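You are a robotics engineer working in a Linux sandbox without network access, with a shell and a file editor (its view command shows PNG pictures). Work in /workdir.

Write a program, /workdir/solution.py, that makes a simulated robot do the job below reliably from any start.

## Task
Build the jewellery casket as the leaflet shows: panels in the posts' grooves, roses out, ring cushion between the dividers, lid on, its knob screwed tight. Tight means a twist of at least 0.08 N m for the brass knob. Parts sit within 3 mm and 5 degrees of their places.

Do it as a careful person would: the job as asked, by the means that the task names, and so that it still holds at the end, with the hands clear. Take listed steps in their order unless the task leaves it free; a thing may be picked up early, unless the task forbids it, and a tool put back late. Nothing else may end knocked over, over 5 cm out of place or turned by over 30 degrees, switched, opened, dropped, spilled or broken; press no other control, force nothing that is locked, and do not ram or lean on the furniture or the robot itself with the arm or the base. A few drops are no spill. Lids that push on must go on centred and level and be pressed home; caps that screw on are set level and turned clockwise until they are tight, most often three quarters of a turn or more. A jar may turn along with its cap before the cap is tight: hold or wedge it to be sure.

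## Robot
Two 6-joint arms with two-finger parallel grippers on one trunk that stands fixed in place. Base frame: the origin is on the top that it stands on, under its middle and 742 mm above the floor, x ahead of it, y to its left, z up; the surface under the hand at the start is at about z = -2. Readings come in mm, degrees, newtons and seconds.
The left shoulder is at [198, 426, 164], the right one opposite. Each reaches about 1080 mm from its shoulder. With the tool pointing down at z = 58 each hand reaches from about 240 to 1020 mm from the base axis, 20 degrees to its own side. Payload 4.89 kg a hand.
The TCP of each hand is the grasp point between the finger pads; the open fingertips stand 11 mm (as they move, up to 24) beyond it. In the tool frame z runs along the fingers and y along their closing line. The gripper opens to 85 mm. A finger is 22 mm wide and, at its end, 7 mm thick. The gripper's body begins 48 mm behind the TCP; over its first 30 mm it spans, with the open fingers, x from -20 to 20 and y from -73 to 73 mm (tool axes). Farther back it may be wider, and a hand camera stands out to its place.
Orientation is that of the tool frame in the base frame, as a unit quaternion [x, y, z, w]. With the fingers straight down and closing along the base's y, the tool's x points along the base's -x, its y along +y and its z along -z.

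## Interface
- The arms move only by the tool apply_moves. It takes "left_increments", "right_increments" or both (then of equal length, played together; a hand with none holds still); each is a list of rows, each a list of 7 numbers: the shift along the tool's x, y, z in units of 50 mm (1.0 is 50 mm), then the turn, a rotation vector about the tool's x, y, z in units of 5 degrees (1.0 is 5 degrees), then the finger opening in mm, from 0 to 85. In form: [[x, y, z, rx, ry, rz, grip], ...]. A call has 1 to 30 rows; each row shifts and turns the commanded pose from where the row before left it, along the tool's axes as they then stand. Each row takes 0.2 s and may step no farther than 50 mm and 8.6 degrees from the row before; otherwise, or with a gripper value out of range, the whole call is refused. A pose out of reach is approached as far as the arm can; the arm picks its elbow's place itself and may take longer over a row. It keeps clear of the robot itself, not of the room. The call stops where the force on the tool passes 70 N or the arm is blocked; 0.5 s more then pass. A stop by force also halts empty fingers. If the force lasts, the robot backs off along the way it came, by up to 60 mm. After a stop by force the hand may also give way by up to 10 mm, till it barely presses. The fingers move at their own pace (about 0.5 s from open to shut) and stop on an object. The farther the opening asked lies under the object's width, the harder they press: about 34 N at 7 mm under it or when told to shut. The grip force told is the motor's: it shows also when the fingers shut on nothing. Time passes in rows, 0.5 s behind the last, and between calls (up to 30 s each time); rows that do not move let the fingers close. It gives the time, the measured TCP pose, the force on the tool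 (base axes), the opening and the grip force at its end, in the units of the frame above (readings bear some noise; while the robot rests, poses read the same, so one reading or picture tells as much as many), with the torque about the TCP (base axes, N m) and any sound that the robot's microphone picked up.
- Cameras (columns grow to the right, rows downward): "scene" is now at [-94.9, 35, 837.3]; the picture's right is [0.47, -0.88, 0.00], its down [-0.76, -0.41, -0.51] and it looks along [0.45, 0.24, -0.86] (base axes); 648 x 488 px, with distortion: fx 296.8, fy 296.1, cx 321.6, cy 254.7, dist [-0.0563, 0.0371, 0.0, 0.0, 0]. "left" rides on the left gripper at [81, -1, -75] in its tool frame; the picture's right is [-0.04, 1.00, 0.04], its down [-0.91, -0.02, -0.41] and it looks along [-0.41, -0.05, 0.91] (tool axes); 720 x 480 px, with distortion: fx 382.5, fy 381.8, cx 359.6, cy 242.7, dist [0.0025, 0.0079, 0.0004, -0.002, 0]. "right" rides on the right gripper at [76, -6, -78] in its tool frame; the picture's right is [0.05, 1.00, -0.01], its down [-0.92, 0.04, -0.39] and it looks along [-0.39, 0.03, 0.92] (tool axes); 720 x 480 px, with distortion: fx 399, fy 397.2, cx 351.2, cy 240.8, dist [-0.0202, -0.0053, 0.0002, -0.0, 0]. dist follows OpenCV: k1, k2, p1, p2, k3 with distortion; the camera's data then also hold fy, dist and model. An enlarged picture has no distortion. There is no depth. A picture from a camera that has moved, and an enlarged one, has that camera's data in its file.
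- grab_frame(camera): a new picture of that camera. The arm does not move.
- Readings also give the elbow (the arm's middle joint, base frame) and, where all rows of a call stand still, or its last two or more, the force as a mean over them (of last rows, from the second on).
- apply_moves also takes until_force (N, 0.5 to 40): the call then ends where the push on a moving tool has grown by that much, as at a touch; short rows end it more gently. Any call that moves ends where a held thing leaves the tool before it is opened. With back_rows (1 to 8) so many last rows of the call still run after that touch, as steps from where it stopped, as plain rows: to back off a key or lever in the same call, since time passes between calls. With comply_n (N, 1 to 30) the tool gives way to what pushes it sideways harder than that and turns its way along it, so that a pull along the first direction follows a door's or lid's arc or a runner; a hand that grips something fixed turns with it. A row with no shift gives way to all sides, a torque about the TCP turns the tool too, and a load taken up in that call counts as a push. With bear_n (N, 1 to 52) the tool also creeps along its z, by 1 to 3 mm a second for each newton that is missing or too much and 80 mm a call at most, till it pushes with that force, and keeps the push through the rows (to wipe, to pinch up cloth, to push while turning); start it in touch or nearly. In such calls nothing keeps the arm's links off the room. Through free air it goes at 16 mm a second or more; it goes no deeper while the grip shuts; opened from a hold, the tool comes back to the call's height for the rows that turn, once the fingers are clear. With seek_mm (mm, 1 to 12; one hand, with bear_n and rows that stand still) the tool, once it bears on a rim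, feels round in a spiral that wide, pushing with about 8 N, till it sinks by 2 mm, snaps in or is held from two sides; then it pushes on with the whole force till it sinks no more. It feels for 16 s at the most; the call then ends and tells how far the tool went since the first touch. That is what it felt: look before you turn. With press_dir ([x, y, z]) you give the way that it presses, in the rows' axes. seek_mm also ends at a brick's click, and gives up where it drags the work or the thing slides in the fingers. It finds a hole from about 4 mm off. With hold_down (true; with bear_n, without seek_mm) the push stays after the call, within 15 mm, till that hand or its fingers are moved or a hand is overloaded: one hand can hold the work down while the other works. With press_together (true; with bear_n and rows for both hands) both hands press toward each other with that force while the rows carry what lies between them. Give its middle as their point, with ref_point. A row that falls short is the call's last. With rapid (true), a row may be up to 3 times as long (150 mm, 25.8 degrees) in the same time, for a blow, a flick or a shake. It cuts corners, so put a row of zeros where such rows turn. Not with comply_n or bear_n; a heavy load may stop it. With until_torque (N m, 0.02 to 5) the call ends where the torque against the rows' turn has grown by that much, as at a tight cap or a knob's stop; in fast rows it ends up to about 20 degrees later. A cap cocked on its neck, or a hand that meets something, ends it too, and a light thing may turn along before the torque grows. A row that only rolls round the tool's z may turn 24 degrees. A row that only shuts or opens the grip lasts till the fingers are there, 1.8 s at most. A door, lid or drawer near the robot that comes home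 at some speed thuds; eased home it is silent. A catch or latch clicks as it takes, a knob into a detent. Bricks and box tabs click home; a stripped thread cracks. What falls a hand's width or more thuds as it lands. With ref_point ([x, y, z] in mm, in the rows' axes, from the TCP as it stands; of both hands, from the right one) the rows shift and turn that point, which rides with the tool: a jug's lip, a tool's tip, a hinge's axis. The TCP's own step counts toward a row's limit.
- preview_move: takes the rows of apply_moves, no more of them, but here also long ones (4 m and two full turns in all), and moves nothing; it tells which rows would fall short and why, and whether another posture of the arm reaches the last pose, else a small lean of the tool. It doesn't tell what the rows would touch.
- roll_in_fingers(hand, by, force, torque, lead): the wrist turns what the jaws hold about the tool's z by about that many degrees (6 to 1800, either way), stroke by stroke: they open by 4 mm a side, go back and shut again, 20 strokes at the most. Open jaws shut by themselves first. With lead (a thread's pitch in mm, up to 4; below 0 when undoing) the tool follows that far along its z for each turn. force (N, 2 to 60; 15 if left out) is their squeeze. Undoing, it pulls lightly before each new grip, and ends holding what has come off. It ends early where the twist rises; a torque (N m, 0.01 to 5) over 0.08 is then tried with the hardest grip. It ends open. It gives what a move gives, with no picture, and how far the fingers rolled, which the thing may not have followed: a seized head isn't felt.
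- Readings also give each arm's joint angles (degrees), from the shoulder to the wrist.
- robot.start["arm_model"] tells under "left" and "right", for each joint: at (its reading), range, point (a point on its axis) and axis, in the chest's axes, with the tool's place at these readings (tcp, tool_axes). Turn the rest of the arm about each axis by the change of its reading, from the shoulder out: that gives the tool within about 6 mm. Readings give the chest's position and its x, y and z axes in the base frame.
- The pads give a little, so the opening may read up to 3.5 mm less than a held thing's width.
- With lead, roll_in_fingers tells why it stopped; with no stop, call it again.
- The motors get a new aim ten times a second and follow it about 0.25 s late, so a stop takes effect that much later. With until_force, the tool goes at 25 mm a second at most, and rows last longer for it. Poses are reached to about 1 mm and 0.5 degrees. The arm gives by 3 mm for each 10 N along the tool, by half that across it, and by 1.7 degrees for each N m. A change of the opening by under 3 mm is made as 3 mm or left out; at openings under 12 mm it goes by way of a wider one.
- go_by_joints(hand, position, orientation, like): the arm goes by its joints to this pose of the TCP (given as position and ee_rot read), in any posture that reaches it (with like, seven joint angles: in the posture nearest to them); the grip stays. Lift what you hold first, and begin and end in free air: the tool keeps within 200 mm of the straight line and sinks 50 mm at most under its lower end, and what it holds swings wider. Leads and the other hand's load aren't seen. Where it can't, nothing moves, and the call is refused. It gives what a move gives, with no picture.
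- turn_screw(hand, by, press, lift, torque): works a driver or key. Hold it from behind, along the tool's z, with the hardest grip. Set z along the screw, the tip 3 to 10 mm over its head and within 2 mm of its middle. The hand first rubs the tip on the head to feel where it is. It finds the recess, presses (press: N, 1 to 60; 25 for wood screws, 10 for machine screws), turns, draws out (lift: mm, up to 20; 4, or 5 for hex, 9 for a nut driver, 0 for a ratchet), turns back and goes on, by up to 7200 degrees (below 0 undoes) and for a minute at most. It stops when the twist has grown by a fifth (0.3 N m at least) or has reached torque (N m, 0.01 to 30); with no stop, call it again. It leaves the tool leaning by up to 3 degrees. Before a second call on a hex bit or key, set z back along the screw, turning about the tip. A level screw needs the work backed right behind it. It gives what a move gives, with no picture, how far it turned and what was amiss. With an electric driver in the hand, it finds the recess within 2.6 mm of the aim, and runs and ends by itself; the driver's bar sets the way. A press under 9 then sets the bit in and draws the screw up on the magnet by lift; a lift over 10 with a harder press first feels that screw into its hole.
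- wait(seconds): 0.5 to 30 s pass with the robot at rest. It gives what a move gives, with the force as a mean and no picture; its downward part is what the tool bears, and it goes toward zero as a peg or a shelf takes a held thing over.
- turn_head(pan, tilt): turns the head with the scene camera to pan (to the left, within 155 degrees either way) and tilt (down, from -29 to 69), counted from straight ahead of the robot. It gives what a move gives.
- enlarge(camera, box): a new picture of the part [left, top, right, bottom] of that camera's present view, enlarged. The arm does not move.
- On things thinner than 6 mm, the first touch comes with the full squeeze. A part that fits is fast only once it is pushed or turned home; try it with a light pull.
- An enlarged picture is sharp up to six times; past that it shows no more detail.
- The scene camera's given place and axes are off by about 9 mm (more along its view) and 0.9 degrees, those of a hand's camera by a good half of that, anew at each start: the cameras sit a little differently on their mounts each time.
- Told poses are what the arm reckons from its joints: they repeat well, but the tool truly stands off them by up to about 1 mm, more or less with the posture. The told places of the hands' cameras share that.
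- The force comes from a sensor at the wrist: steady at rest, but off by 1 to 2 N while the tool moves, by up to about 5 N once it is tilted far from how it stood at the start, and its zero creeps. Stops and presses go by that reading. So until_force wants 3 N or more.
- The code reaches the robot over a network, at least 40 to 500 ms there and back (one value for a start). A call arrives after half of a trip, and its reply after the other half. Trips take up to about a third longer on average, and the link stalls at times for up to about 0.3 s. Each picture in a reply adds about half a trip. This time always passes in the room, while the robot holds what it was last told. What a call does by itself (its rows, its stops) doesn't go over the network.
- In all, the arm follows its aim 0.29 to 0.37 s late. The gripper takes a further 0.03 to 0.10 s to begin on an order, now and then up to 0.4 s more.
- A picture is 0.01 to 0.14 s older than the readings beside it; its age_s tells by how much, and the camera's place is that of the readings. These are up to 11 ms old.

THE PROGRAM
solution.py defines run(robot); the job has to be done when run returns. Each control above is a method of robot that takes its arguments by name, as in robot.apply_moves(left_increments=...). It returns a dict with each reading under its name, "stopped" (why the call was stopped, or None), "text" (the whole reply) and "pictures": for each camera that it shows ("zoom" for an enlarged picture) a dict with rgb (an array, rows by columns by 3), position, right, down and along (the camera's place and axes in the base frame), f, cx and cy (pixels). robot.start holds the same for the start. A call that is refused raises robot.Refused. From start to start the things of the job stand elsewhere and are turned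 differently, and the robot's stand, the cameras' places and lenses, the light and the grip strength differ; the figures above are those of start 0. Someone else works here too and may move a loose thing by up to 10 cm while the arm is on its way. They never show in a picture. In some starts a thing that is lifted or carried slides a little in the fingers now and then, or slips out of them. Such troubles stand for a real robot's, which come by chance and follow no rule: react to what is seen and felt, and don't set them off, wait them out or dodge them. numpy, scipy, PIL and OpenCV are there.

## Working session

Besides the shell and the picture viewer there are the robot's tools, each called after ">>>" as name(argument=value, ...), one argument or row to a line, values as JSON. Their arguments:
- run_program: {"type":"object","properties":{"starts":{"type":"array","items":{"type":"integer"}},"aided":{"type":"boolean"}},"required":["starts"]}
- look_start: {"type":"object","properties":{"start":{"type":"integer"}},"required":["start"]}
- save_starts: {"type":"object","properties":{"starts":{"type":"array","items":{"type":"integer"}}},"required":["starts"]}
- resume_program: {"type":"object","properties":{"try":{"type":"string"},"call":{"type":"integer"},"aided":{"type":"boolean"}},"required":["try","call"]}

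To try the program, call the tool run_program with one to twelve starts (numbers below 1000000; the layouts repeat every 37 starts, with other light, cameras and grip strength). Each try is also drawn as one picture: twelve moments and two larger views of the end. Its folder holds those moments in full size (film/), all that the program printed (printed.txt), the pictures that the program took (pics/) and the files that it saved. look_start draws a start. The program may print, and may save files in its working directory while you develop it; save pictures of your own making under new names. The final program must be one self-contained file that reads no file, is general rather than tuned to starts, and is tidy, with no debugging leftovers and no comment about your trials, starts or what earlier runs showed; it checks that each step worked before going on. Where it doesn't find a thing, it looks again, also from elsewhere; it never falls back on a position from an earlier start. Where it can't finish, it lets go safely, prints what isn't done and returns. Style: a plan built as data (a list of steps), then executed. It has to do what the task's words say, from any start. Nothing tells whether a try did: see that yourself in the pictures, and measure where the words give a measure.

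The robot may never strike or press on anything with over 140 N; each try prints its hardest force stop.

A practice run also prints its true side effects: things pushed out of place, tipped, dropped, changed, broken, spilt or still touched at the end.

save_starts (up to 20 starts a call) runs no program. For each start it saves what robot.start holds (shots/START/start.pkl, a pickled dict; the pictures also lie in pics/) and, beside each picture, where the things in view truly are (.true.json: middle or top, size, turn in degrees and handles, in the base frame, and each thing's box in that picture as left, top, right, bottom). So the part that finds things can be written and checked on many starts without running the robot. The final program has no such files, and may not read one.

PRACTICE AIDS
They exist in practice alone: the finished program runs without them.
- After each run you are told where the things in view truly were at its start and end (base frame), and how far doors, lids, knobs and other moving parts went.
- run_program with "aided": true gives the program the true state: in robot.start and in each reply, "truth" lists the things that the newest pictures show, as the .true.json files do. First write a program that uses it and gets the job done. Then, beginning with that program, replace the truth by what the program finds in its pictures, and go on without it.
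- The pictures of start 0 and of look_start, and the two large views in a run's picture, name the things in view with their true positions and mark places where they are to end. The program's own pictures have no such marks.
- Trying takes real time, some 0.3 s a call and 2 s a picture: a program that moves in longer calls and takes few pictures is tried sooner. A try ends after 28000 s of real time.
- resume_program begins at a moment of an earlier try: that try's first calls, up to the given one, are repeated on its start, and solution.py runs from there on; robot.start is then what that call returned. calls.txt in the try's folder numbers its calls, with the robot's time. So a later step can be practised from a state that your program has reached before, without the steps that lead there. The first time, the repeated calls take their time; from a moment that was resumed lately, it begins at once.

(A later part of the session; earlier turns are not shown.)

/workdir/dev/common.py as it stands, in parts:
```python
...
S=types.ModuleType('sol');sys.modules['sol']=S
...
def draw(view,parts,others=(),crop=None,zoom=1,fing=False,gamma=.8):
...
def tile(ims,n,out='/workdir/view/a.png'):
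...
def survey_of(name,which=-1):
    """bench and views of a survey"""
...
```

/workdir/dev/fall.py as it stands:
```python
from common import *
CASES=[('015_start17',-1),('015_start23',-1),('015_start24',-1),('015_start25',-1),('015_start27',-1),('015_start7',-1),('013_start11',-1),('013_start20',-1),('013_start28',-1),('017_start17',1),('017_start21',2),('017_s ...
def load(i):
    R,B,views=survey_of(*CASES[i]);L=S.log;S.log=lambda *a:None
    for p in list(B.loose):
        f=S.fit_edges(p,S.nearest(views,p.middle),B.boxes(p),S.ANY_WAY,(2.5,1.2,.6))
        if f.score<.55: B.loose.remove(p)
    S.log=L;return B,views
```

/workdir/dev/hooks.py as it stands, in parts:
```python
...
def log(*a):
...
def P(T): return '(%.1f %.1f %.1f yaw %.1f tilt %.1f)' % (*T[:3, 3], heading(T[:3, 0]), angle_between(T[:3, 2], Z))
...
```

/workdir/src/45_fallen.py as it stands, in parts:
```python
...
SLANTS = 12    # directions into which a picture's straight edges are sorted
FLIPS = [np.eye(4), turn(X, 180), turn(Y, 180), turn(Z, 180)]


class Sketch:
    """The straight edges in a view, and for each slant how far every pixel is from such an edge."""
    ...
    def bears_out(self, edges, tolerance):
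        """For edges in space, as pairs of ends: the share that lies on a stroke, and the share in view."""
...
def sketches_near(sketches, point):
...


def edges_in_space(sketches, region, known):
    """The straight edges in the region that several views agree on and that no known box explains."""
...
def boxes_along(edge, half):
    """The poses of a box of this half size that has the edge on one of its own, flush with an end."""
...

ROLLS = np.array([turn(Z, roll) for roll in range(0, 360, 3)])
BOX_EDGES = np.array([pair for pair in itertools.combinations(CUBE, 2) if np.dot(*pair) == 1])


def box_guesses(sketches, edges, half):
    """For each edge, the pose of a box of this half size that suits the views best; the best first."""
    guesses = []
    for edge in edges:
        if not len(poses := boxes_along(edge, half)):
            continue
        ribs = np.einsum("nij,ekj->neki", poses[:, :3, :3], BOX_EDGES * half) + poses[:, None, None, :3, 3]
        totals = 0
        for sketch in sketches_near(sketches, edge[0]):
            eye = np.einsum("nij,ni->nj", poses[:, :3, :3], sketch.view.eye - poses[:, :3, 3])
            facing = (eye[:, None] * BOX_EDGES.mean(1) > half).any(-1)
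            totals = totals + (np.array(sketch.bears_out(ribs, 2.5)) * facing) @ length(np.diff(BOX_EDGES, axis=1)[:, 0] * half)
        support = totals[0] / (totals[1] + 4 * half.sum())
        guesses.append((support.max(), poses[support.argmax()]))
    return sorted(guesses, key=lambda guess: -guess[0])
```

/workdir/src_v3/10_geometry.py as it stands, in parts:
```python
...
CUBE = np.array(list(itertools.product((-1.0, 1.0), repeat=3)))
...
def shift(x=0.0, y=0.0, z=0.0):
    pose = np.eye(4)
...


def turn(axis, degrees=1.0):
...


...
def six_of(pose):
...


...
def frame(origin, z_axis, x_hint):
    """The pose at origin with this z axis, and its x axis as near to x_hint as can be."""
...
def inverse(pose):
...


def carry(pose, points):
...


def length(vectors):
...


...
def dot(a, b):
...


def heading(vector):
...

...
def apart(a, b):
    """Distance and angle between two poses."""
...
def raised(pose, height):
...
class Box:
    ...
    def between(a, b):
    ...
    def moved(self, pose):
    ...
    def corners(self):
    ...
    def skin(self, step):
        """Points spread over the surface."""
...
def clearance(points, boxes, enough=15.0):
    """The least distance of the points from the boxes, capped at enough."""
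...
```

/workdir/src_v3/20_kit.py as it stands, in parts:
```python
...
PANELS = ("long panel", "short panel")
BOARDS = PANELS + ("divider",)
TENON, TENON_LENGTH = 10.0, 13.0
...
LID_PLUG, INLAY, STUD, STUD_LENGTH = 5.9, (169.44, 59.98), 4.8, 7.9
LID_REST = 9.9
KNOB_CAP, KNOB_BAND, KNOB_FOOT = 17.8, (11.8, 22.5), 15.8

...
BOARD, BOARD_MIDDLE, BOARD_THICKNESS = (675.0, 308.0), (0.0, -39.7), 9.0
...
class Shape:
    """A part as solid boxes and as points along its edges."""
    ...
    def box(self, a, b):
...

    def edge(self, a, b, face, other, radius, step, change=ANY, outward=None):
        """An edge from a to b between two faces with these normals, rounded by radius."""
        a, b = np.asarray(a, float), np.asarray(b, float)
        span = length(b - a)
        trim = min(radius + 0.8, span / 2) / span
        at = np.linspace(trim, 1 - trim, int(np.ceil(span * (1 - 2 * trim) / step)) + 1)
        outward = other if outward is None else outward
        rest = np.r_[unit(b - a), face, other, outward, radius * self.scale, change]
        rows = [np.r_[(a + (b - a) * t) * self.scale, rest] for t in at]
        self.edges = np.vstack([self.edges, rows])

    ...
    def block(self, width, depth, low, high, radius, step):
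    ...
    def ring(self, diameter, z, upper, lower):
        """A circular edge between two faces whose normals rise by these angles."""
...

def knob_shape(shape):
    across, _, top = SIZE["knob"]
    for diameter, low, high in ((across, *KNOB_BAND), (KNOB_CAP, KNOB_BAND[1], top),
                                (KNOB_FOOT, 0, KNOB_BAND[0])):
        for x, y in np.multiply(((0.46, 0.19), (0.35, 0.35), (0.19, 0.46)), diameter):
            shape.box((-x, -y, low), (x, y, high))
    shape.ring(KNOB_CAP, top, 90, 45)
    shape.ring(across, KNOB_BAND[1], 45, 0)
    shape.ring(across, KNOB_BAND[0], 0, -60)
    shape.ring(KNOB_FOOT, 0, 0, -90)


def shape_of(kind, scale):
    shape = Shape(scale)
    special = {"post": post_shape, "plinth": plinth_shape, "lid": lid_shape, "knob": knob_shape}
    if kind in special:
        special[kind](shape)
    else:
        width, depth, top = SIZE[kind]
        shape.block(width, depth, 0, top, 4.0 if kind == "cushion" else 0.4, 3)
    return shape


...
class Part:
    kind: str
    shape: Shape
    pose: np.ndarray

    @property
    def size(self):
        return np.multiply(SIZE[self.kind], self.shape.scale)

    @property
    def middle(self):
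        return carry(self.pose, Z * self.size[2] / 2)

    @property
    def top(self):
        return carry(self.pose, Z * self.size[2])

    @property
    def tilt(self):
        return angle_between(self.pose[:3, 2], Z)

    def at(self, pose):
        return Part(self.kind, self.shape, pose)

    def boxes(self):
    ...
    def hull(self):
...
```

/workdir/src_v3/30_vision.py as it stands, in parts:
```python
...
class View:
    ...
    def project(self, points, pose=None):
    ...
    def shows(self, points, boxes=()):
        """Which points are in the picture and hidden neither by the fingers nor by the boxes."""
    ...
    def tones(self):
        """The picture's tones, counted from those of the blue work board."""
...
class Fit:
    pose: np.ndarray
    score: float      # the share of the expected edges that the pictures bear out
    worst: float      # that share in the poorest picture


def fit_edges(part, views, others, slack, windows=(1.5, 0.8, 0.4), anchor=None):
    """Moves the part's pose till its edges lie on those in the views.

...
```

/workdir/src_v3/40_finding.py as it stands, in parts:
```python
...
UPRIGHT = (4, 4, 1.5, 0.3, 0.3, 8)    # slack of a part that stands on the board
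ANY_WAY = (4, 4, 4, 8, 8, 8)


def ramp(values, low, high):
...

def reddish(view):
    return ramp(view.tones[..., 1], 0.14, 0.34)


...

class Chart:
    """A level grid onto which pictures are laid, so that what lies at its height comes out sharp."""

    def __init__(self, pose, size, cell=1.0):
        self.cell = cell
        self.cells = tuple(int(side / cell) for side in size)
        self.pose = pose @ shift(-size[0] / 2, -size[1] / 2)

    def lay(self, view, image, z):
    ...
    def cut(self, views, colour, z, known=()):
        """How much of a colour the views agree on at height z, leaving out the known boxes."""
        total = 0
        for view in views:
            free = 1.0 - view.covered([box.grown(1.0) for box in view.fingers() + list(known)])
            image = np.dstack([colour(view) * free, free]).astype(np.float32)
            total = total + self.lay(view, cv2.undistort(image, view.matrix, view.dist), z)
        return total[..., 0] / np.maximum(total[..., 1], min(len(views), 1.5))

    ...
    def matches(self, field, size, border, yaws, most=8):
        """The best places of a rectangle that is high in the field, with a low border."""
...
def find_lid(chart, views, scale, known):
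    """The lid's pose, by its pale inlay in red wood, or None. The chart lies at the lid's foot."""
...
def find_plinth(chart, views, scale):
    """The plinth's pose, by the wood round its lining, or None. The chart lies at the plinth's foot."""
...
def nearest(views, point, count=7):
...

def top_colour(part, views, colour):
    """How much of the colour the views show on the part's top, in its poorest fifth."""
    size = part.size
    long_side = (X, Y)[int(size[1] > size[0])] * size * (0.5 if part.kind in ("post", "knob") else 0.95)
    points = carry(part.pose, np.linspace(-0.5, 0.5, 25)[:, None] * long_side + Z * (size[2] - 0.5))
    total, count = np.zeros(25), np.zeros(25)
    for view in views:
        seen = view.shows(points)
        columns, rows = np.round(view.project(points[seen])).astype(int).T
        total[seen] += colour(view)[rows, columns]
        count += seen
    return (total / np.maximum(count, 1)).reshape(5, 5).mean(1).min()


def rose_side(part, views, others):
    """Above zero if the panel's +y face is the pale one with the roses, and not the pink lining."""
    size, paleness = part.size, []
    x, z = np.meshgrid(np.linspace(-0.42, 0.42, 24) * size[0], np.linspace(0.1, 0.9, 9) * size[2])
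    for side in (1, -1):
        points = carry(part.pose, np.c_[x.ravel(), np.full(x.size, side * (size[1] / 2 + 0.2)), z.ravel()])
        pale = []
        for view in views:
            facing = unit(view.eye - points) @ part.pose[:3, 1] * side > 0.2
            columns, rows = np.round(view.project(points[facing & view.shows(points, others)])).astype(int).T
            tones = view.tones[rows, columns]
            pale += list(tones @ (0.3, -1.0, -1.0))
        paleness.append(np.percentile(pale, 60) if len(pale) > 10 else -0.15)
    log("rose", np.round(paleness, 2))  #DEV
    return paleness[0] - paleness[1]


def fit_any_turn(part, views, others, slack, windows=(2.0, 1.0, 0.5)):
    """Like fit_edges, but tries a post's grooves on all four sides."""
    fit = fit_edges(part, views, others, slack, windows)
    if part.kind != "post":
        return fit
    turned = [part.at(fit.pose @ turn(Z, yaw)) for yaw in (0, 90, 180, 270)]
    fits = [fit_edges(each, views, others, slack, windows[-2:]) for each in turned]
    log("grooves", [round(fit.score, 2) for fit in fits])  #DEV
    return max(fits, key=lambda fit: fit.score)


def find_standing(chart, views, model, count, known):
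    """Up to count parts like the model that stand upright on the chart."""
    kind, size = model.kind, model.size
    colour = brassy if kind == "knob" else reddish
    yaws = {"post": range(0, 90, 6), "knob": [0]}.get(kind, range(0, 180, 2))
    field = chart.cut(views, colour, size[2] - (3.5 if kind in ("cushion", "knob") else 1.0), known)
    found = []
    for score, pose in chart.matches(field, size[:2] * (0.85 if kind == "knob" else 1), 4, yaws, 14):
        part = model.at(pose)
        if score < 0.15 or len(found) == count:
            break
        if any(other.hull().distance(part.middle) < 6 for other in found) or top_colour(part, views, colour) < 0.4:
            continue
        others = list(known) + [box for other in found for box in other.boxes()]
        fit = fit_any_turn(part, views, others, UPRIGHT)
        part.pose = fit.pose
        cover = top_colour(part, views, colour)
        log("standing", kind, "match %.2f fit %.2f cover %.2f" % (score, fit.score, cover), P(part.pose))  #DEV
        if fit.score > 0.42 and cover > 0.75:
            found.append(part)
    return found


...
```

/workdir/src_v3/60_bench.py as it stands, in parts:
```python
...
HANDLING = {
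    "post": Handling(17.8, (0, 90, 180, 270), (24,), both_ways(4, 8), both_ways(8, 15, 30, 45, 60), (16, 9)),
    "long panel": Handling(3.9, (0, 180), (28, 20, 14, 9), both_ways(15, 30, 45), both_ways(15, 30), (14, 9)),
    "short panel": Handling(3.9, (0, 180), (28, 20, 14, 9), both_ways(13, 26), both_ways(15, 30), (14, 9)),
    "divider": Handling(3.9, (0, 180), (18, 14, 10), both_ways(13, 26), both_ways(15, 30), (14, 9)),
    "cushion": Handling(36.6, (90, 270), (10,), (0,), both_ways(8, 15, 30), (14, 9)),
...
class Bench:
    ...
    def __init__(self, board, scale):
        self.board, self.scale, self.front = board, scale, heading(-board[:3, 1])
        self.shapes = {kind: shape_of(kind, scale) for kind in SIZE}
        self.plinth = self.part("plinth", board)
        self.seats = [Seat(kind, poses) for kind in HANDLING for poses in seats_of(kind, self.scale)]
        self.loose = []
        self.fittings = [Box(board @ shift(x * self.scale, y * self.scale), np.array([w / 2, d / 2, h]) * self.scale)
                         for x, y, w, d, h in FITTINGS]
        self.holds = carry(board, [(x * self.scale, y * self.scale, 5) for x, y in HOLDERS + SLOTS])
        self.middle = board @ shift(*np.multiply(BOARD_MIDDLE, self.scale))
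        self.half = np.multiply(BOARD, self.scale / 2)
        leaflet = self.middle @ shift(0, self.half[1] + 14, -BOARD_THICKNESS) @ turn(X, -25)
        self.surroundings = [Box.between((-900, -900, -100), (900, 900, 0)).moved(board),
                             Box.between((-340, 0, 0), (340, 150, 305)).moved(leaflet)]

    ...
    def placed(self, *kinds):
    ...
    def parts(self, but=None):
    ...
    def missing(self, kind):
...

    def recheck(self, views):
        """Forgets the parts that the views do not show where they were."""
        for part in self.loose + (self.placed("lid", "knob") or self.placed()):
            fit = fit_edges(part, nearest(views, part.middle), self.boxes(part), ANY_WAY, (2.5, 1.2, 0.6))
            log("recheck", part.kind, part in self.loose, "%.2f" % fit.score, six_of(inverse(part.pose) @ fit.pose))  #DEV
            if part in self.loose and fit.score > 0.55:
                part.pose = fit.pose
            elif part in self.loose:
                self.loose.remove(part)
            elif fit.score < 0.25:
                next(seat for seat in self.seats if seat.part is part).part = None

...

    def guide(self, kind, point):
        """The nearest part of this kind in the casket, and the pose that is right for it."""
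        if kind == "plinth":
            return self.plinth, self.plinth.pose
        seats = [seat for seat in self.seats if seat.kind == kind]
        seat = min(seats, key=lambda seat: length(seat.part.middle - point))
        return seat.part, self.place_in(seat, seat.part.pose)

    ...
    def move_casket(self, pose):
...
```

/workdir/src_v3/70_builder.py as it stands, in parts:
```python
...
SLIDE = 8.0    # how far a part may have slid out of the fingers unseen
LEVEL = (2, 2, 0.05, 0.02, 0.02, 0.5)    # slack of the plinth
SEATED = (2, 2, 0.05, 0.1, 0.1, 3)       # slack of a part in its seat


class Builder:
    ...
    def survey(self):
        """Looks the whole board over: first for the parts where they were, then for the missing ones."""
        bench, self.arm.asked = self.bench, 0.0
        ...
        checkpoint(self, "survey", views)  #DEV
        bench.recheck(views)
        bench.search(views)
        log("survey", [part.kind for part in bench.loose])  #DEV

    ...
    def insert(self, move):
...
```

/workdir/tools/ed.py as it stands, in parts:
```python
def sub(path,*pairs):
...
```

```bash
cd /workdir; python - <<'E'
import sys;sys.path.insert(0,'tools')
from ed import *
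block('src/45_fallen.py','def box_guesses',None,'''def box_guesses(sketches, edges, half):
    """For each edge, the pose of a box of this half size that suits the views best; the best first."""
    spans, guesses = length(np.diff(BOX_EDGES, axis=1)[:, 0] * half), []
    for edge in edges:
        if not len(poses := boxes_along(edge, half)):
            continue
        ribs = np.einsum("nij,ekj->neki", poses[:, :3, :3], BOX_EDGES * half) + poses[:, None, None, :3, 3]
        totals = 0
        for sketch in sketches_near(sketches, edge[0]):
            eye = np.einsum("nij,ni->nj", poses[:, :3, :3], sketch.view.eye - poses[:, :3, 3])
            facing = (eye[:, None] * BOX_EDGES.mean(1) > half).any(-1)
            totals = totals + (np.array(sketch.bears_out(ribs, 2.5)) * facing) @ spans
        support = totals[0] / (totals[1] + 4 * half.sum())
        guesses.append((support.max(), poses[support.argmax()]))
    return [pose for support, pose in sorted(guesses, key=lambda guess: -guess[0]) if support > 0.35]


def fallen_guesses(model, chart, sketches, edges):
    """Parts like the model, in the poses in which it may lie."""
    if model.kind == "knob":
        radius, half = model.size[0] / 2, model.size[2] / 2
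        field = chart.cut([sketch.view for sketch in sketches], brassy, radius)
        return [model.at(spot @ shift(z=radius) @ turn(Z, yaw) @ turn(Y, 90) @ shift(z=-half - 2))
                for _, spot in chart.matches(field, (18, 18), 6, [0], 2) for yaw in range(0, 360, 20)]
    body, poses = model.body, []
    for pose in box_guesses(sketches, edges, body.half):
        if all(length((pose - other)[:3, 3]) > 1.5 for other in poses):
            poses.append(pose)
    flips = FLIPS[:2] if model.kind in ("post", "lid") else FLIPS[:1]
    return [model.at(pose @ flip @ inverse(body.pose)) for pose in poses for flip in flips]
''')
sub('src/45_fallen.py','''

ROLLS = np.array([turn(Z, roll) for roll in range(0, 360, 3)])
BOX_EDGES = np.array([pair for pair in itertools.combinations(CUBE, 2) if np.dot(*pair) == 1])
''','','''turn(Z, 180)]
''','''turn(Z, 180)]
ROLLS = np.array([turn(Z, roll) for roll in range(0, 360, 3)])
BOX_EDGES = np.array([pair for pair in itertools.combinations(CUBE, 2) if np.dot(*pair) == 1])
''')
sub('src/20_kit.py','''    def at(self, pose):''','''    @property
    def body(self):
        """The part without tenon or plug, in its own frame."""
        low = {"post": TENON_LENGTH, "lid": LID_PLUG}.get(self.kind, 0) * self.shape.scale
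        return Box.between((*-self.size[:2] / 2, low), self.size * (0.5, 0.5, 1))

    def at(self, pose):''',
'''    def edge(self, a, b, face''','''    def add(self, shape, pose):
        edges = shape.edges.copy()
        edges[:, :15] = (edges[:, :15].reshape(-1, 3) @ pose[:3, :3].T).reshape(-1, 15)
        edges[:, :3] += pose[:3, 3]
        self.edges = np.vstack([self.edges, edges])
        self.boxes += [box.moved(pose) for box in shape.boxes]

    def edge(self, a, b, face''',
'''    shape.ring(KNOB_FOOT, 0, 0, -90)
''','''    shape.ring(KNOB_FOOT, 0, 0, -90)
    for degrees in range(0, 360, 20):
        before, out, after = (turn(Z, degrees + aside)[:3, 0] for aside in (-10, 0, 10))
        shape.edge(*out * across / 2 + np.outer(KNOB_BAND, Z), before, after, 1.0, 1.5)
''')
block('src/60_bench.py','    def recheck','    def guide(','''    def track(self, views, starts, windows):
        """Follows the casket if it has been pushed: from these starts, its edges are fitted as one."""
        casket = Shape(self.scale)
        for part in [self.plinth] + self.placed():
            casket.add(part.shape, inverse(self.plinth.pose) @ part.pose)
        others = [box for part in self.loose for box in part.boxes()]
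        fit = max(fit_edges(Part("plinth", casket, start), views, others, LEVEL, windows) for start in starts)
        log("track %.2f" % fit.score, six_of(inverse(self.plinth.pose) @ fit.pose))  #DEV
        if fit.score > 0.35:
            self.move_casket(fit.pose)

    def update(self, views):
        """Brings all up to date by views of the whole board."""
        pushed = find_plinth(Chart(self.plinth.pose, (460, 400), 2.0), views, self.scale)
        self.track(views, [self.plinth.pose] + ([] if pushed is None else [pushed]), (4.0, 2.0, 1.0, 0.5))
        for part in list(self.loose):
            fit = fit_edges(part, nearest(views, part.middle), self.boxes(part), ANY_WAY, (2.5, 1.2, 0.6))
            log("recheck", part.kind, "%.2f" % fit.score, six_of(inverse(part.pose) @ fit.pose))  #DEV
            if fit.score > 0.55:
                part.pose = fit.pose
            else:
                self.forget(part)
        self.search(views)
        if not any(map(self.missing, HANDLING)):
            self.check_seats(views)

    def check_seats(self, views):
        """Frees the seats that are seen to have lost their parts."""
        for seat in self.seats:
            if seat.part in (self.placed("lid", "knob") or self.placed()):
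                near, others = nearest(views, seat.part.middle), self.boxes(seat.part)
                if sum(view.shows(seat.part.top[None], others)[0] for view in near) >= 3:
                    fit = fit_edges(seat.part, near, others, ANY_WAY, (2.5, 1.2, 0.6))
                    log("reseat", seat.kind, "%.2f" % fit.score)  #DEV
                    if fit.score < 0.25:
                        self.lost.append(seat.part)
                        seat.part = None

    def forget(self, part):
        self.loose.remove(part)
        self.lost.append(part)

    def search(self, views):
        """Finds the missing parts: first those that stand on the board, then the others."""
        if self.missing("lid"):
            chart = Chart(raised(self.middle, LID_REST), (800, 440), 2.0)
            if (pose := find_lid(chart, views, self.scale, self.plinth.boxes())) is not None:
                fit = fit_edges(self.part("lid", pose), views, (), ANY_WAY, (4.0, 2.0, 1.0, 0.5))
                log("lid", P(fit.pose), fit.score)  #DEV
                if fit.score > 0.55:
                    self.loose.append(self.part("lid", fit.pose))
        chart = Chart(self.middle @ shift(y=-25), 2 * self.half + (140, 80))
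        for kind in ("cushion", "post", "long panel", "short panel", "divider", "knob"):
            if count := self.missing(kind):
                known = [box for part in self.parts() for box in part.boxes()]
                self.loose += find_standing(chart, views, self.part(kind), count, known)
        if any(map(self.missing, HANDLING)):
            self.find_fallen(chart, views)
        for part in self.loose:
            if part.kind in BOARDS + ("cushion",):
                part.pose = self.right_way_round(part, views)

    def find_fallen(self, chart, views):
        sketches = [Sketch(view) for view in views]
        region = Box.between((0, 0, -BOARD_THICKNESS), (*chart.cells, 100)).moved(chart.pose)
        edges = edges_in_space(sketches, region, self.boxes() + self.surroundings[1:])
        guesses = [guess for kind in filter(self.missing, HANDLING) for guess in itertools.islice(
            (each for each in fallen_guesses(self.part(kind), chart, sketches, edges) if self.credible(each, views)), 36)]
        while guesses:
            others = self.boxes()
            fits = [fit_any_turn(guess, nearest(views, guess.middle), others, ANY_WAY, (3.0, 1.5, 0.7)) for guess in guesses]
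            ranked = sorted(zip(fits, guesses), key=lambda pair: -pair[0].score)
            guesses = [guess.at(fit.pose) for fit, guess in ranked if fit.score > 0.45 and self.credible(guess.at(fit.pose), views)]
            log("fallen", [(g.kind, round(float(f.score), 2), g.at(f.pose).middle.round().astype(int).tolist(), round(g.at(f.pose).tilt)) for f, g in ranked if self.credible(g.at(f.pose), views)][:4])  #DEV
            self.loose += guesses[:1]
            guesses = [guess for guess in guesses[1:] if self.missing(guess.kind) and self.credible(guess, views)]

    def credible(self, part, views):
        """Whether there is room for the part where it is thought to lie, and the board does not show there."""
        body = part.body.moved(part.pose)
        core = Box(body.pose, np.maximum(body.half - (8 if part.kind == "knob" else 3), 0.1)).skin(6)
        if clearance(core, self.boxes()) < -0.5 or core[:, 2].min() < self.board[2, 3] - BOARD_THICKNESS:
            return False
        return colour_at(core, nearest(views, part.middle), brassy if part.kind == "knob" else reddish).mean() > 0.7

    def right_way_round(self, part, views):
        """Of the poses with the same outline: one with the roses where they are seen, and
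        upright or else least turned from how the part last stood."""
        middle = shift(z=part.size[2] / 2)
        poses = part.pose @ middle @ FLIPS @ inverse(middle)
        if part.kind in PANELS:
            poses = poses[int(rose_side(part, views, self.boxes(part)) < 0)::2]
        lost = [other for other in self.lost if other.kind == part.kind and other.tilt < 45 < part.tilt < 135]
        if not lost:
            return max(poses, key=lambda pose: pose[2, 2])
        last = min(lost, key=lambda other: length((other.middle - part.middle)[:2]))
        return min(poses, key=lambda pose: apart(last.pose, pose)[1])

''')
sub('src/60_bench.py','''        self.loose = []
''','''        self.loose, self.lost = [], []    # the parts yet to be put in; those that went missing
''')
sub('src/30_vision.py','''    worst: float      # that share in the poorest picture
''','''    worst: float      # that share in the poorest picture

    def __lt__(self, other):
        return self.score < other.score
''')
block('src/40_finding.py','def top_colour','def rose_side','''def colour_at(points, views, colour):
    """How much of the colour the views show at each of the points."""
    total, count = np.zeros((2, len(points)))
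    for view in views:
        seen = view.shows(points)
        columns, rows = np.round(view.project(points[seen])).astype(int).T
        total[seen] += colour(view.tones[rows, columns])
        count += seen
    return total / np.maximum(count, 1)


def top_colour(part, views, colour):
    """How much of the colour the views show on the part's top, in its poorest fifth."""
    size = part.size
    long_side = (X, Y)[int(size[1] > size[0])] * size * (0.5 if part.kind in ("post", "knob") else 0.95)
    points = carry(part.pose, np.linspace(-0.5, 0.5, 25)[:, None] * long_side + Z * (size[2] - 0.5))
    return colour_at(points, views, colour).reshape(5, 5).mean(1).min()


''')
block('src/40_finding.py','def reddish','class Chart','''def reddish(tones):
    return ramp(tones[..., 1], 0.14, 0.34)


def deep_red(tones):
    return ramp(tones[..., 1], 0.28, 0.44)


def wooden(tones):
    return deep_red(tones) * ramp(tones[..., 2], -0.1, -0.22)


def blue_or_red(tones):
    return np.maximum(ramp(tones[..., 2] - tones[..., 1], -0.26, -0.14), deep_red(tones) / 2)


def brassy(tones):
    return ramp(tones[..., 1], 0.08, 0.18) * ramp(tones[..., 2], -0.42, -0.58)


''')
sub('src/40_finding.py','colour(view) * free','colour(view.tones) * free','max(fits, key=lambda fit: fit.score)','max(fits)','fit.score > 0.42 and cover','fit.score > 0.5 and cover',
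'''ANY_WAY = (4, 4, 4, 8, 8, 8)
''','''LEVEL = (2, 2, 0.05, 0.02, 0.02, 0.5)    # of the plinth
SEATED = (2, 2, 0.05, 0.1, 0.1, 3)       # of a part in its seat
ANY_WAY = (4, 4, 4, 8, 8, 8)
''')
sub('src/70_builder.py','''LEVEL = (2, 2, 0.05, 0.02, 0.02, 0.5)    # slack of the plinth
SEATED = (2, 2, 0.05, 0.1, 0.1, 3)       # slack of a part in its seat
''','','''        bench.recheck(views)
        bench.search(views)
''','''        bench.update(views)
''','max(fits, key=lambda fit: fit.score)','max(fits)')
E
cat runs/017*/log.txt | grep standing | awk '{for(i=1;i<=NF;i++) if($i=="fit" && $(i+3)>0.75 && $(i+1)>0.35 && $(i+1)<0.6) print $4,$(i+1)}' | sort | awk '{a[$1]=a[$1]" "$2} END{for(k in a) print k, a[k]}'
cd dev; cat > t1.py <<'E'
from fall import *
ims=[]
for i in map(int,sys.argv[2:]):
    R,B,views=survey_of(*CASES[i]);print(CASES[i])
    S.log=lambda *a: print('  ',*a) if a[0].split()[0] in('fallen','track','reseat') else None
    t=time.time();B.update(views);print('  time %.0f'%(time.time()-t),{k:B.missing(k) for k in S.HANDLING if B.missing(k)})
    for p in B.loose:
        if p.tilt>5:
            v=max(views,key=lambda v:v.shows(p.hull().corners()).sum()*100-S.length(v.eye-p.middle))
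            im=draw(v,[p],B.boxes(p),crop=240);cv2.putText(im,'%d %s'%(i,p.kind),(3,14),0,.5,(255,255,0));ims.append(im)
pickle.dump(ims,open(sys.argv[1],'wb'))
E
cat > t2.sh <<'E'
(python t1.py /tmp/i1 0 1 2 3 4 > /tmp/o1 2>&1 &  python t1.py /tmp/i2 5 6 7 8 9 10 11 12 > /tmp/o2 2>&1; wait); cat /tmp/o1 /tmp/o2 | tr -d "'" | cut -c1-170
python -c "
from common import *
tile(pickle.load(open('/tmp/i1','rb'))+pickle.load(open('/tmp/i2','rb')),7)"
E
OMP_NUM_THREADS=1 bash t2.sh
```

```text
divider  0.58
long  0.58
knob  0.37 0.37 0.38 0.38 0.38
post  0.37
cushion  0.56 0.59
(015_start17, -1)
   track 0.69 [-0.43 -0.21  0.06  0.    0.03  0.03]
   fallen [(short panel, 0.67, [553, 554, 12], 89), (short panel, 0.67, [553, 554, 12], 91), (short panel, 0.67, [553, 554, 12], 91), (short panel, 0.67, [553, 554, 12], 
   fallen [(divider, 0.66, [643, 470, 9], 69), (divider, 0.65, [643, 470, 9], 111), (divider, 0.65, [643, 470, 9], 69), (post, 0.62, [301, 357, 8], 89)]
   fallen [(post, 0.62, [301, 357, 8], 89), (post, 0.61, [301, 357, 8], 89), (post, 0.61, [301, 357, 8], 89), (post, 0.61, [301, 357, 8], 89)]
   fallen [(knob, 0.47, [230, 197, 14], 83)]
  time 76 {}
(015_start23, -1)
   track 0.90 [ 0.04  0.07 -0.05  0.   -0.    0.01]
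   fallen [(short panel, 0.69, [645, 426, 10], 110), (short panel, 0.68, [645, 426, 10], 110), (short panel, 0.68, [645, 426, 10], 70), (short panel, 0.68, [486, 536, 15]
   fallen [(post, 0.66, [316, 344, 18], 105), (post, 0.66, [316, 344, 18], 105), (post, 0.66, [316, 344, 18], 105), (post, 0.66, [316, 344, 18], 105)]
   fallen [(long panel, 0.46, [355, 229, 32], 115)]
  time 61 {knob: 1}
(015_start24, -1)
   track 0.85 [ 0.13 -0.03  0.03 -0.    0.01 -0.04]
   fallen [(divider, 0.82, [586, 455, 14], 94), (divider, 0.82, [586, 455, 14], 86), (divider, 0.82, [586, 455, 14], 94), (divider, 0.82, [586, 455, 14], 86)]
   fallen [(long panel, 0.75, [617, 446, 14], 94), (post, 0.74, [306, 377, 22], 90), (post, 0.74, [306, 377, 22], 90), (post, 0.73, [306, 377, 22], 90)]
   fallen [(post, 0.74, [306, 377, 22], 90), (post, 0.73, [306, 377, 22], 90), (post, 0.73, [306, 377, 22], 90), (post, 0.73, [306, 377, 22], 90)]
  time 81 {knob: 1}
(015_start25, -1)
   track 0.81 [-0.17 -0.06  0.24 -0.    0.01  0.12]
   fallen [(divider, 0.78, [560, 460, 8], 117), (divider, 0.77, [561, 460, 7], 64), (knob, 0.68, [191, 163, 11], 92), (knob, 0.68, [191, 163, 11], 91)]
   fallen [(knob, 0.69, [191, 163, 11], 92), (knob, 0.69, [191, 163, 11], 92), (post, 0.64, [313, 325, 20], 91), (post, 0.64, [313, 325, 20], 91)]
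   fallen [(post, 0.64, [313, 325, 20], 91), (post, 0.64, [313, 325, 20], 91), (post, 0.64, [313, 325, 20], 91), (post, 0.64, [313, 325, 20], 91)]
   fallen [(divider, 0.57, [597, 416, 12], 49), (divider, 0.57, [597, 416, 12], 49), (divider, 0.57, [597, 416, 12], 49), (divider, 0.57, [597, 416, 12], 49)]
  time 53 {long panel: 1}
(015_start27, -1)
   track 0.88 [-0.31  0.16  0.12  0.01  0.02 -0.08]
   fallen [(long panel, 0.71, [597, 402, 17], 82), (long panel, 0.71, [597, 402, 17], 81), (long panel, 0.71, [597, 402, 17], 99), (long panel, 0.71, [597, 402, 17], 99)]
   fallen [(long panel, 0.85, [632, 383, 16], 93), (short panel, 0.77, [651, 401, 16], 94), (post, 0.67, [305, 310, 16], 101), (post, 0.67, [305, 310, 16], 101)]
   fallen [(post, 0.67, [305, 310, 16], 101), (post, 0.67, [305, 310, 16], 101), (post, 0.67, [305, 310, 16], 101), (post, 0.67, [305, 310, 16], 101)]
  time 93 {short panel: 2}
(015_start7, -1)
   track 0.92 [-0.22 -0.02 -0.1  -0.   -0.01  0.  ]
   fallen [(post, 0.74, [365, 478, 7], 90), (post, 0.73, [338, 379, 15], 90), (post, 0.72, [338, 379, 15], 90), (post, 0.72, [338, 379, 15], 90)]
   fallen [(post, 0.72, [338, 379, 15], 90), (post, 0.72, [338, 379, 15], 90), (post, 0.72, [338, 379, 15], 90), (post, 0.72, [338, 379, 15], 90)]
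   fallen [(post, 0.72, [428, 414, 27], 90), (post, 0.72, [428, 414, 27], 90), (post, 0.72, [428, 414, 27], 90), (post, 0.72, [428, 414, 27], 90)]
   fallen [(divider, 0.68, [536, 546, 15], 85), (divider, 0.68, [536, 546, 15], 95), (divider, 0.51, [537, 558, 13], 86), (divider, 0.47, [490, 245, 83], 99)]
  time 90 {long panel: 1, short panel: 2}
(013_start11, -1)
   track 0.76 [-0.04  0.36  0.24 -0.01  0.08 -0.18]
   fallen [(post, 0.7, [371, 407, 31], 47), (post, 0.7, [371, 407, 31], 47), (post, 0.7, [371, 407, 31], 47), (post, 0.7, [371, 407, 31], 47)]
   reseat post 0.75
   reseat post 0.76
   reseat post 0.76
  time 38 {}
(013_start20, -1)
   track 0.78 [-0.04  0.18  0.23  0.   -0.01  0.05]
   fallen [(post, 0.78, [244, 315, 33], 44), (post, 0.78, [244, 315, 33], 44), (post, 0.78, [244, 315, 33], 44), (post, 0.78, [244, 315, 33], 44)]
   reseat post 0.77
   reseat post 0.72
   reseat post 0.76
  time 31 {}
(013_start28, -1)
   track 0.77 [-0.01  0.22 -0.03  0.02  0.02 -0.2 ]
   fallen [(post, 0.72, [362, 345, 9], 90), (post, 0.72, [362, 345, 9], 90), (post, 0.72, [362, 345, 9], 90), (post, 0.72, [362, 345, 9], 90)]
   reseat post 0.77
   reseat post 0.72
   reseat post 0.77
  time 37 {}
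(017_start17, 1)
   track 0.60 [-0.29  0.07 -0.11  0.02 -0.   -0.14]
   fallen [(long panel, 0.65, [680, 403, 31], 175), (long panel, 0.65, [680, 403, 31], 175), (long panel, 0.65, [680, 403, 31], 5), (long panel, 0.65, [680, 403, 31], 5)]
   reseat post 0.65
   reseat post 0.66
   reseat post 0.67
   reseat post 0.58
   reseat long panel 0.80
  time 35 {}
(017_start21, 2)
   track 0.65 [-0.1   0.17  0.19 -0.04  0.08 -0.02]
   fallen [(lid, 0.88, [295, 135, 50], 25), (lid, 0.88, [295, 135, 50], 25), (lid, 0.88, [295, 135, 50], 25), (lid, 0.88, [295, 135, 50], 25)]
   reseat post 0.84
   reseat post 0.83
   reseat post 0.80
   reseat long panel 0.86
   reseat long panel 0.89
   reseat short panel 0.83
   reseat divider 0.87
   reseat divider 0.86
   reseat cushion 0.77
  time 23 {}
(017_start29, -1)
   track 0.71 [-0.06  0.05 -0.19  0.01  0.    0.08]
   fallen [(knob, 0.63, [157, 185, 12], 92), (knob, 0.63, [157, 185, 12], 92), (knob, 0.62, [158, 185, 12], 92), (knob, 0.39, [156, 191, 12], 85)]
   reseat lid 0.90
  time 12 {}
(017_start31, 4)
   track 0.56 [-0.18 -0.03  0.19 -0.   -0.01  0.15]
   fallen [(lid, 0.81, [356, 157, 44], 28), (lid, 0.81, [356, 157, 44], 28), (lid, 0.81, [356, 157, 44], 28), (lid, 0.81, [356, 157, 44], 28)]
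   reseat post 0.73
   reseat post 0.74
   reseat post 0.73
   reseat long panel 0.88
   reseat long panel 0.85
   reseat short panel 0.82
   reseat divider 0.77
   reseat divider 0.79
   reseat cushion 0.69
  time 25 {}
```

View /workdir/view/a.png

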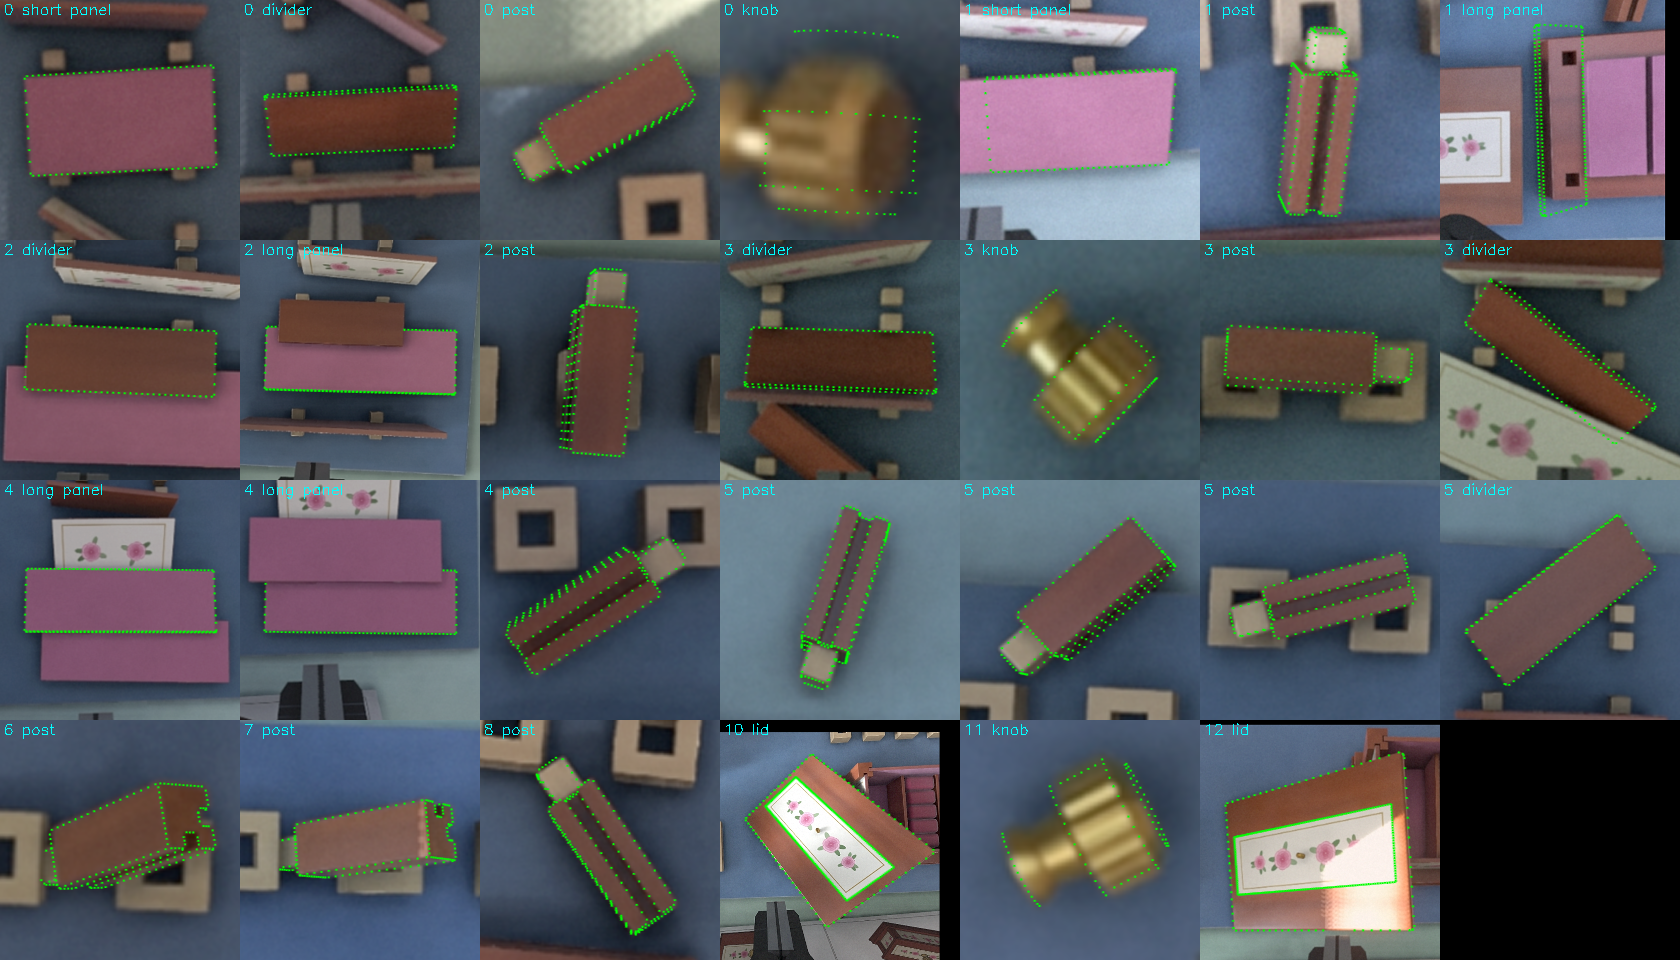

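```bash
cd /workdir; python - <<'E'
import sys;sys.path.insert(0,'tools')
from ed import *
block('src/20_kit.py','def knob_shape','def shape_of','''def knob_shape(shape):
    profile = np.divide(KNOB_PROFILE, (2, 1))
    rises = [-90] + [heading((up, -out)) for out, up in np.diff(profile, axis=0)] + [90]
    for (radius, z), lower, upper in zip(profile, rises, rises[1:]):
        if upper > lower:
            shape.ring(2 * radius, z, upper, lower)
    for (a, low), (b, high), rise in zip(profile, profile[1:], rises[1:]):
        for x, y in np.multiply(((0.46, 0.19), (0.35, 0.35), (0.19, 0.46)), a + b):
            shape.box((-x, -y, low), (x, y, high))
        for degrees in range(0, 360, 20):
            faces = [(turn(Z, degrees + aside) @ turn(Y, -rise))[:3, 0] for aside in (-10, 10)]
            shape.edge(*carry(turn(Z, degrees), [(a, 0, low), (b, 0, high)]), *faces, 1.0, 1.0)


''')
sub('src/20_kit.py','KNOB_CAP, KNOB_BAND, KNOB_FOOT = 17.8, (11.8, 22.5), 15.8','KNOB_PROFILE = ((15.8, 0), (10.0, 5.0), (11.0, 10.0), (23.8, 11.8), (23.8, 22.5), (17.8, 25.7))    # diameter, height',
'{"post": TENON_LENGTH, "lid": LID_PLUG}','{"post": TENON_LENGTH, "lid": LID_PLUG, "knob": KNOB_PROFILE[3][1]}')
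sub('src/40_finding.py','def brassy','''def unlike_board(tones):
    return ramp(length(tones * (0.25, 1, 1)), 0.14, 0.3)


def brassy''')
sub('src/60_bench.py','body.half - (8 if part.kind == "knob" else 3)','body.half - 3.5','else reddish).mean() > 0.7','else unlike_board).mean() > 0.8',
'key=lambda pair: -pair[0].score)','key=lambda pair: -pair[0].score - pair[1].size[0] / 600)','fit.score > 0.45 and','fit.score > 0.5 and',
"views)][:4])","views)][:1])")
E
cd dev; sed -i "s/in('fallen','track','reseat')/in('fallen',)/" t1.py; OMP_NUM_THREADS=1 bash t2.sh
```

```text
(015_start17, -1)
   fallen [(short panel, 0.67, [553, 554, 12], 89)]
   fallen [(divider, 0.66, [643, 470, 9], 69)]
   fallen [(post, 0.62, [301, 357, 8], 89)]
  time 76 {knob: 1}
(015_start23, -1)
   fallen [(long panel, 0.68, [627, 405, 11], 70)]
   fallen [(short panel, 0.68, [486, 536, 15], 91)]
   fallen [(post, 0.66, [316, 344, 18], 105)]
  time 63 {knob: 1}
(015_start24, -1)
   fallen [(divider, 0.82, [586, 455, 14], 94)]
   fallen [(long panel, 0.75, [617, 446, 14], 94)]
   fallen [(post, 0.74, [306, 377, 22], 90)]
  time 81 {knob: 1}
(015_start25, -1)
   fallen [(long panel, 0.79, [627, 384, 12], 89)]
   fallen [(divider, 0.78, [560, 460, 8], 117)]
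   fallen [(divider, 0.62, [597, 416, 12], 49)]
   fallen [(post, 0.64, [313, 325, 20], 91)]
  time 60 {knob: 1}
(015_start27, -1)
   fallen [(long panel, 0.71, [597, 402, 17], 82)]
   fallen [(short panel, 0.78, [456, 511, 15], 84)]
   fallen [(post, 0.67, [305, 310, 16], 101)]
  time 101 {long panel: 1, short panel: 1}
(015_start7, -1)
   fallen [(long panel, 0.8, [656, 423, 21], 85)]
   fallen [(short panel, 0.78, [614, 489, 23], 53)]
   fallen [(divider, 0.68, [536, 546, 15], 95)]
   fallen [(post, 0.74, [365, 478, 7], 90)]
   fallen [(post, 0.72, [338, 379, 15], 90)]
   fallen [(post, 0.72, [428, 414, 27], 90)]
  time 143 {short panel: 1}
(013_start11, -1)
   fallen [(post, 0.7, [371, 407, 31], 47)]
  time 39 {}
(013_start20, -1)
   fallen [(post, 0.78, [244, 315, 33], 44)]
  time 34 {}
(013_start28, -1)
   fallen [(post, 0.72, [362, 345, 9], 90)]
  time 36 {}
(017_start17, 1)
   fallen [(long panel, 0.65, [680, 403, 31], 175)]
  time 37 {}
(017_start21, 2)
   fallen [(lid, 0.88, [295, 135, 50], 25)]
  time 23 {}
(017_start29, -1)
   fallen [(knob, 0.58, [158, 184, 12], 92)]
  time 12 {}
(017_start31, 4)
   fallen [(lid, 0.81, [356, 157, 44], 28)]
  time 28 {}
```

View /workdir/view/a.png

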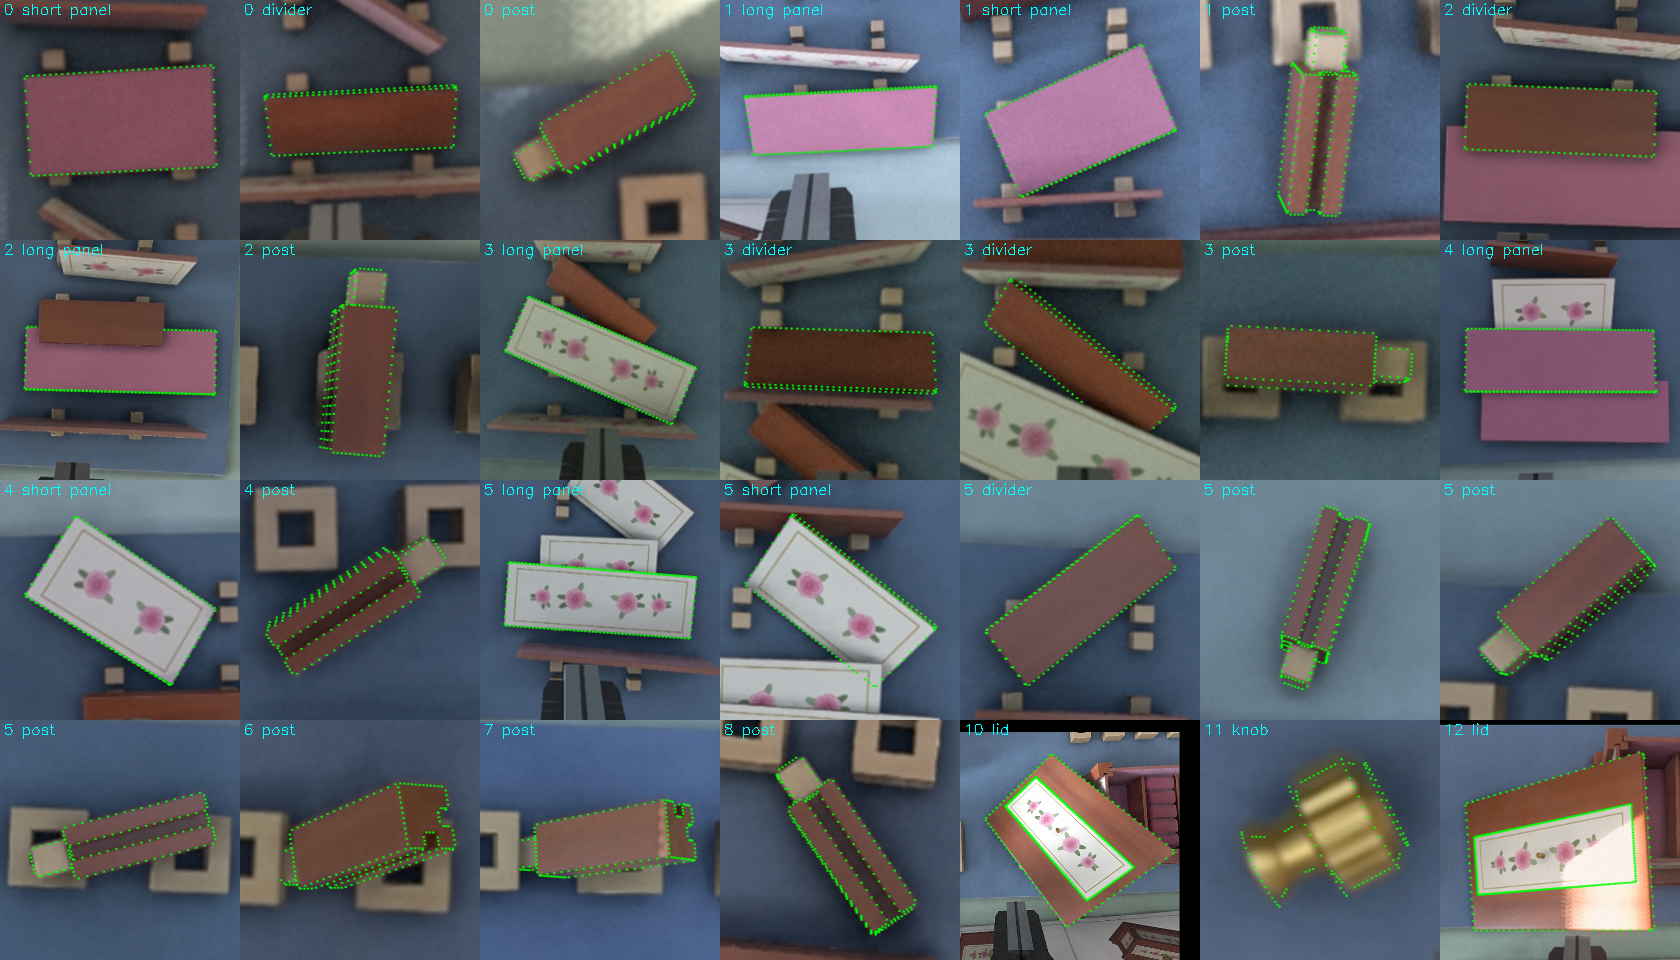

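```bash
cd /workdir/dev; cat > t3.py <<'E'
from fall import *
ims=[]
for i in (0,1,2,3,11):
    B,views=load(i);B.loose=[p for p in B.loose if p.kind!='knob']
    chart=S.Chart(B.middle@S.shift(y=-25),2*B.half+(140,80))
    sk=[types.SimpleNamespace(view=v) for v in views]
    gs=S.fallen_guesses(B.part('knob'),chart,sk,[])
    fs=[S.fit_edges(g,S.nearest(views,g.middle),B.boxes(),S.ANY_WAY,(3,1.5,.7)) for g in gs]
    print(i,np.array([f.score for f in fs]))
    for part in (slice(0,18),slice(18,36)):
        p=B.part('knob',max(fs[part]).pose);nv=S.nearest(views,p.middle)
        core=S.Box(p.pose@p.body.pose,p.body.half-3.5).skin(6)
        print('   ',S.carry(S.inverse(B.board),p.middle),p.tilt,S.colour_at(core,nv,S.brassy).mean(),B.credible(p,views))
        nv=[v for v in nv if v.shows(p.middle[None])[0]] or nv
        ims+=[draw(v,[p],crop=200) for v in (nv*2)[:2]]
tile(ims,8)
E
python t3.py
```

```text
0 [0.35 0.37 0.35 0.38 0.41 0.39 0.38 0.38 0.42 0.4  0.36 0.38 0.32 0.4  0.38 0.37 0.39 0.4  0.23 0.23 0.22 0.24 0.21 0.21 0.24 0.24 0.22 0.21 0.26 0.25 0.21 0.19 0.19
 0.2  0.22 0.23]
    [ 263.98 -111.14   11.89] 79.49407592372192 0.7302236213481854 False
    [398.45 121.9    5.73] 106.91828720758333 0.9247128203172577 True
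1 [0.34 0.34 0.34 0.28 0.31 0.34 0.36 0.4  0.37 0.34 0.31 0.31 0.31 0.32 0.34 0.34 0.39 0.39 0.24 0.19 0.23 0.22 0.21 0.26 0.24 0.18 0.19 0.2  0.26 0.25 0.2  0.17 0.21
 0.23 0.28 0.24]
    [ 251.29 -166.28    9.9 ] 85.02867169327821 0.9060188582251695 True
    [386.57 116.88  11.85] 70.62714023343109 0.8622042990543626 True
2 [0.36 0.33 0.37 0.35 0.38 0.34 0.32 0.31 0.36 0.41 0.42 0.38 0.31 0.34 0.34 0.32 0.33 0.35 0.21 0.2  0.23 0.3  0.25 0.28 0.18 0.17 0.3  0.23 0.28 0.24 0.21 0.29 0.2
 0.22 0.22 0.2 ]
    [ 355.31 -102.88    7.68] 106.50341617998886 0.9485515962270173 True
    [395.24  59.67  14.86] 79.55631533904862 0.9795351621102203 True
3 [0.4  0.41 0.39 0.36 0.38 0.36 0.63 0.63 0.43 0.42 0.36 0.35 0.34 0.34 0.34 0.31 0.41 0.39 0.3  0.29 0.27 0.29 0.3  0.3  0.3  0.28 0.23 0.31 0.3  0.33 0.29 0.27 0.28
 0.27 0.28 0.31]
    [ 248.87 -102.26   12.87] 91.8320327079184 0.85493852663503 True
    [388.74 118.01  13.18] 95.45649404533955 0.5764928113556269 False
11 [0.35 0.28 0.29 0.28 0.32 0.34 0.34 0.32 0.34 0.58 0.58 0.57 0.31 0.31 0.34 0.33 0.31 0.3  0.2  0.18 0.13 0.21 0.19 0.2  0.14 0.14 0.2  0.2  0.39 0.2  0.16 0.14 0.12
 0.26 0.21 0.17]
    [ 229.67 -122.91   12.08] 92.12234130387772 0.9305729111261439 True
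    [393.67 117.97  12.04] 123.80177812706388 0.9527788229963996 True
```

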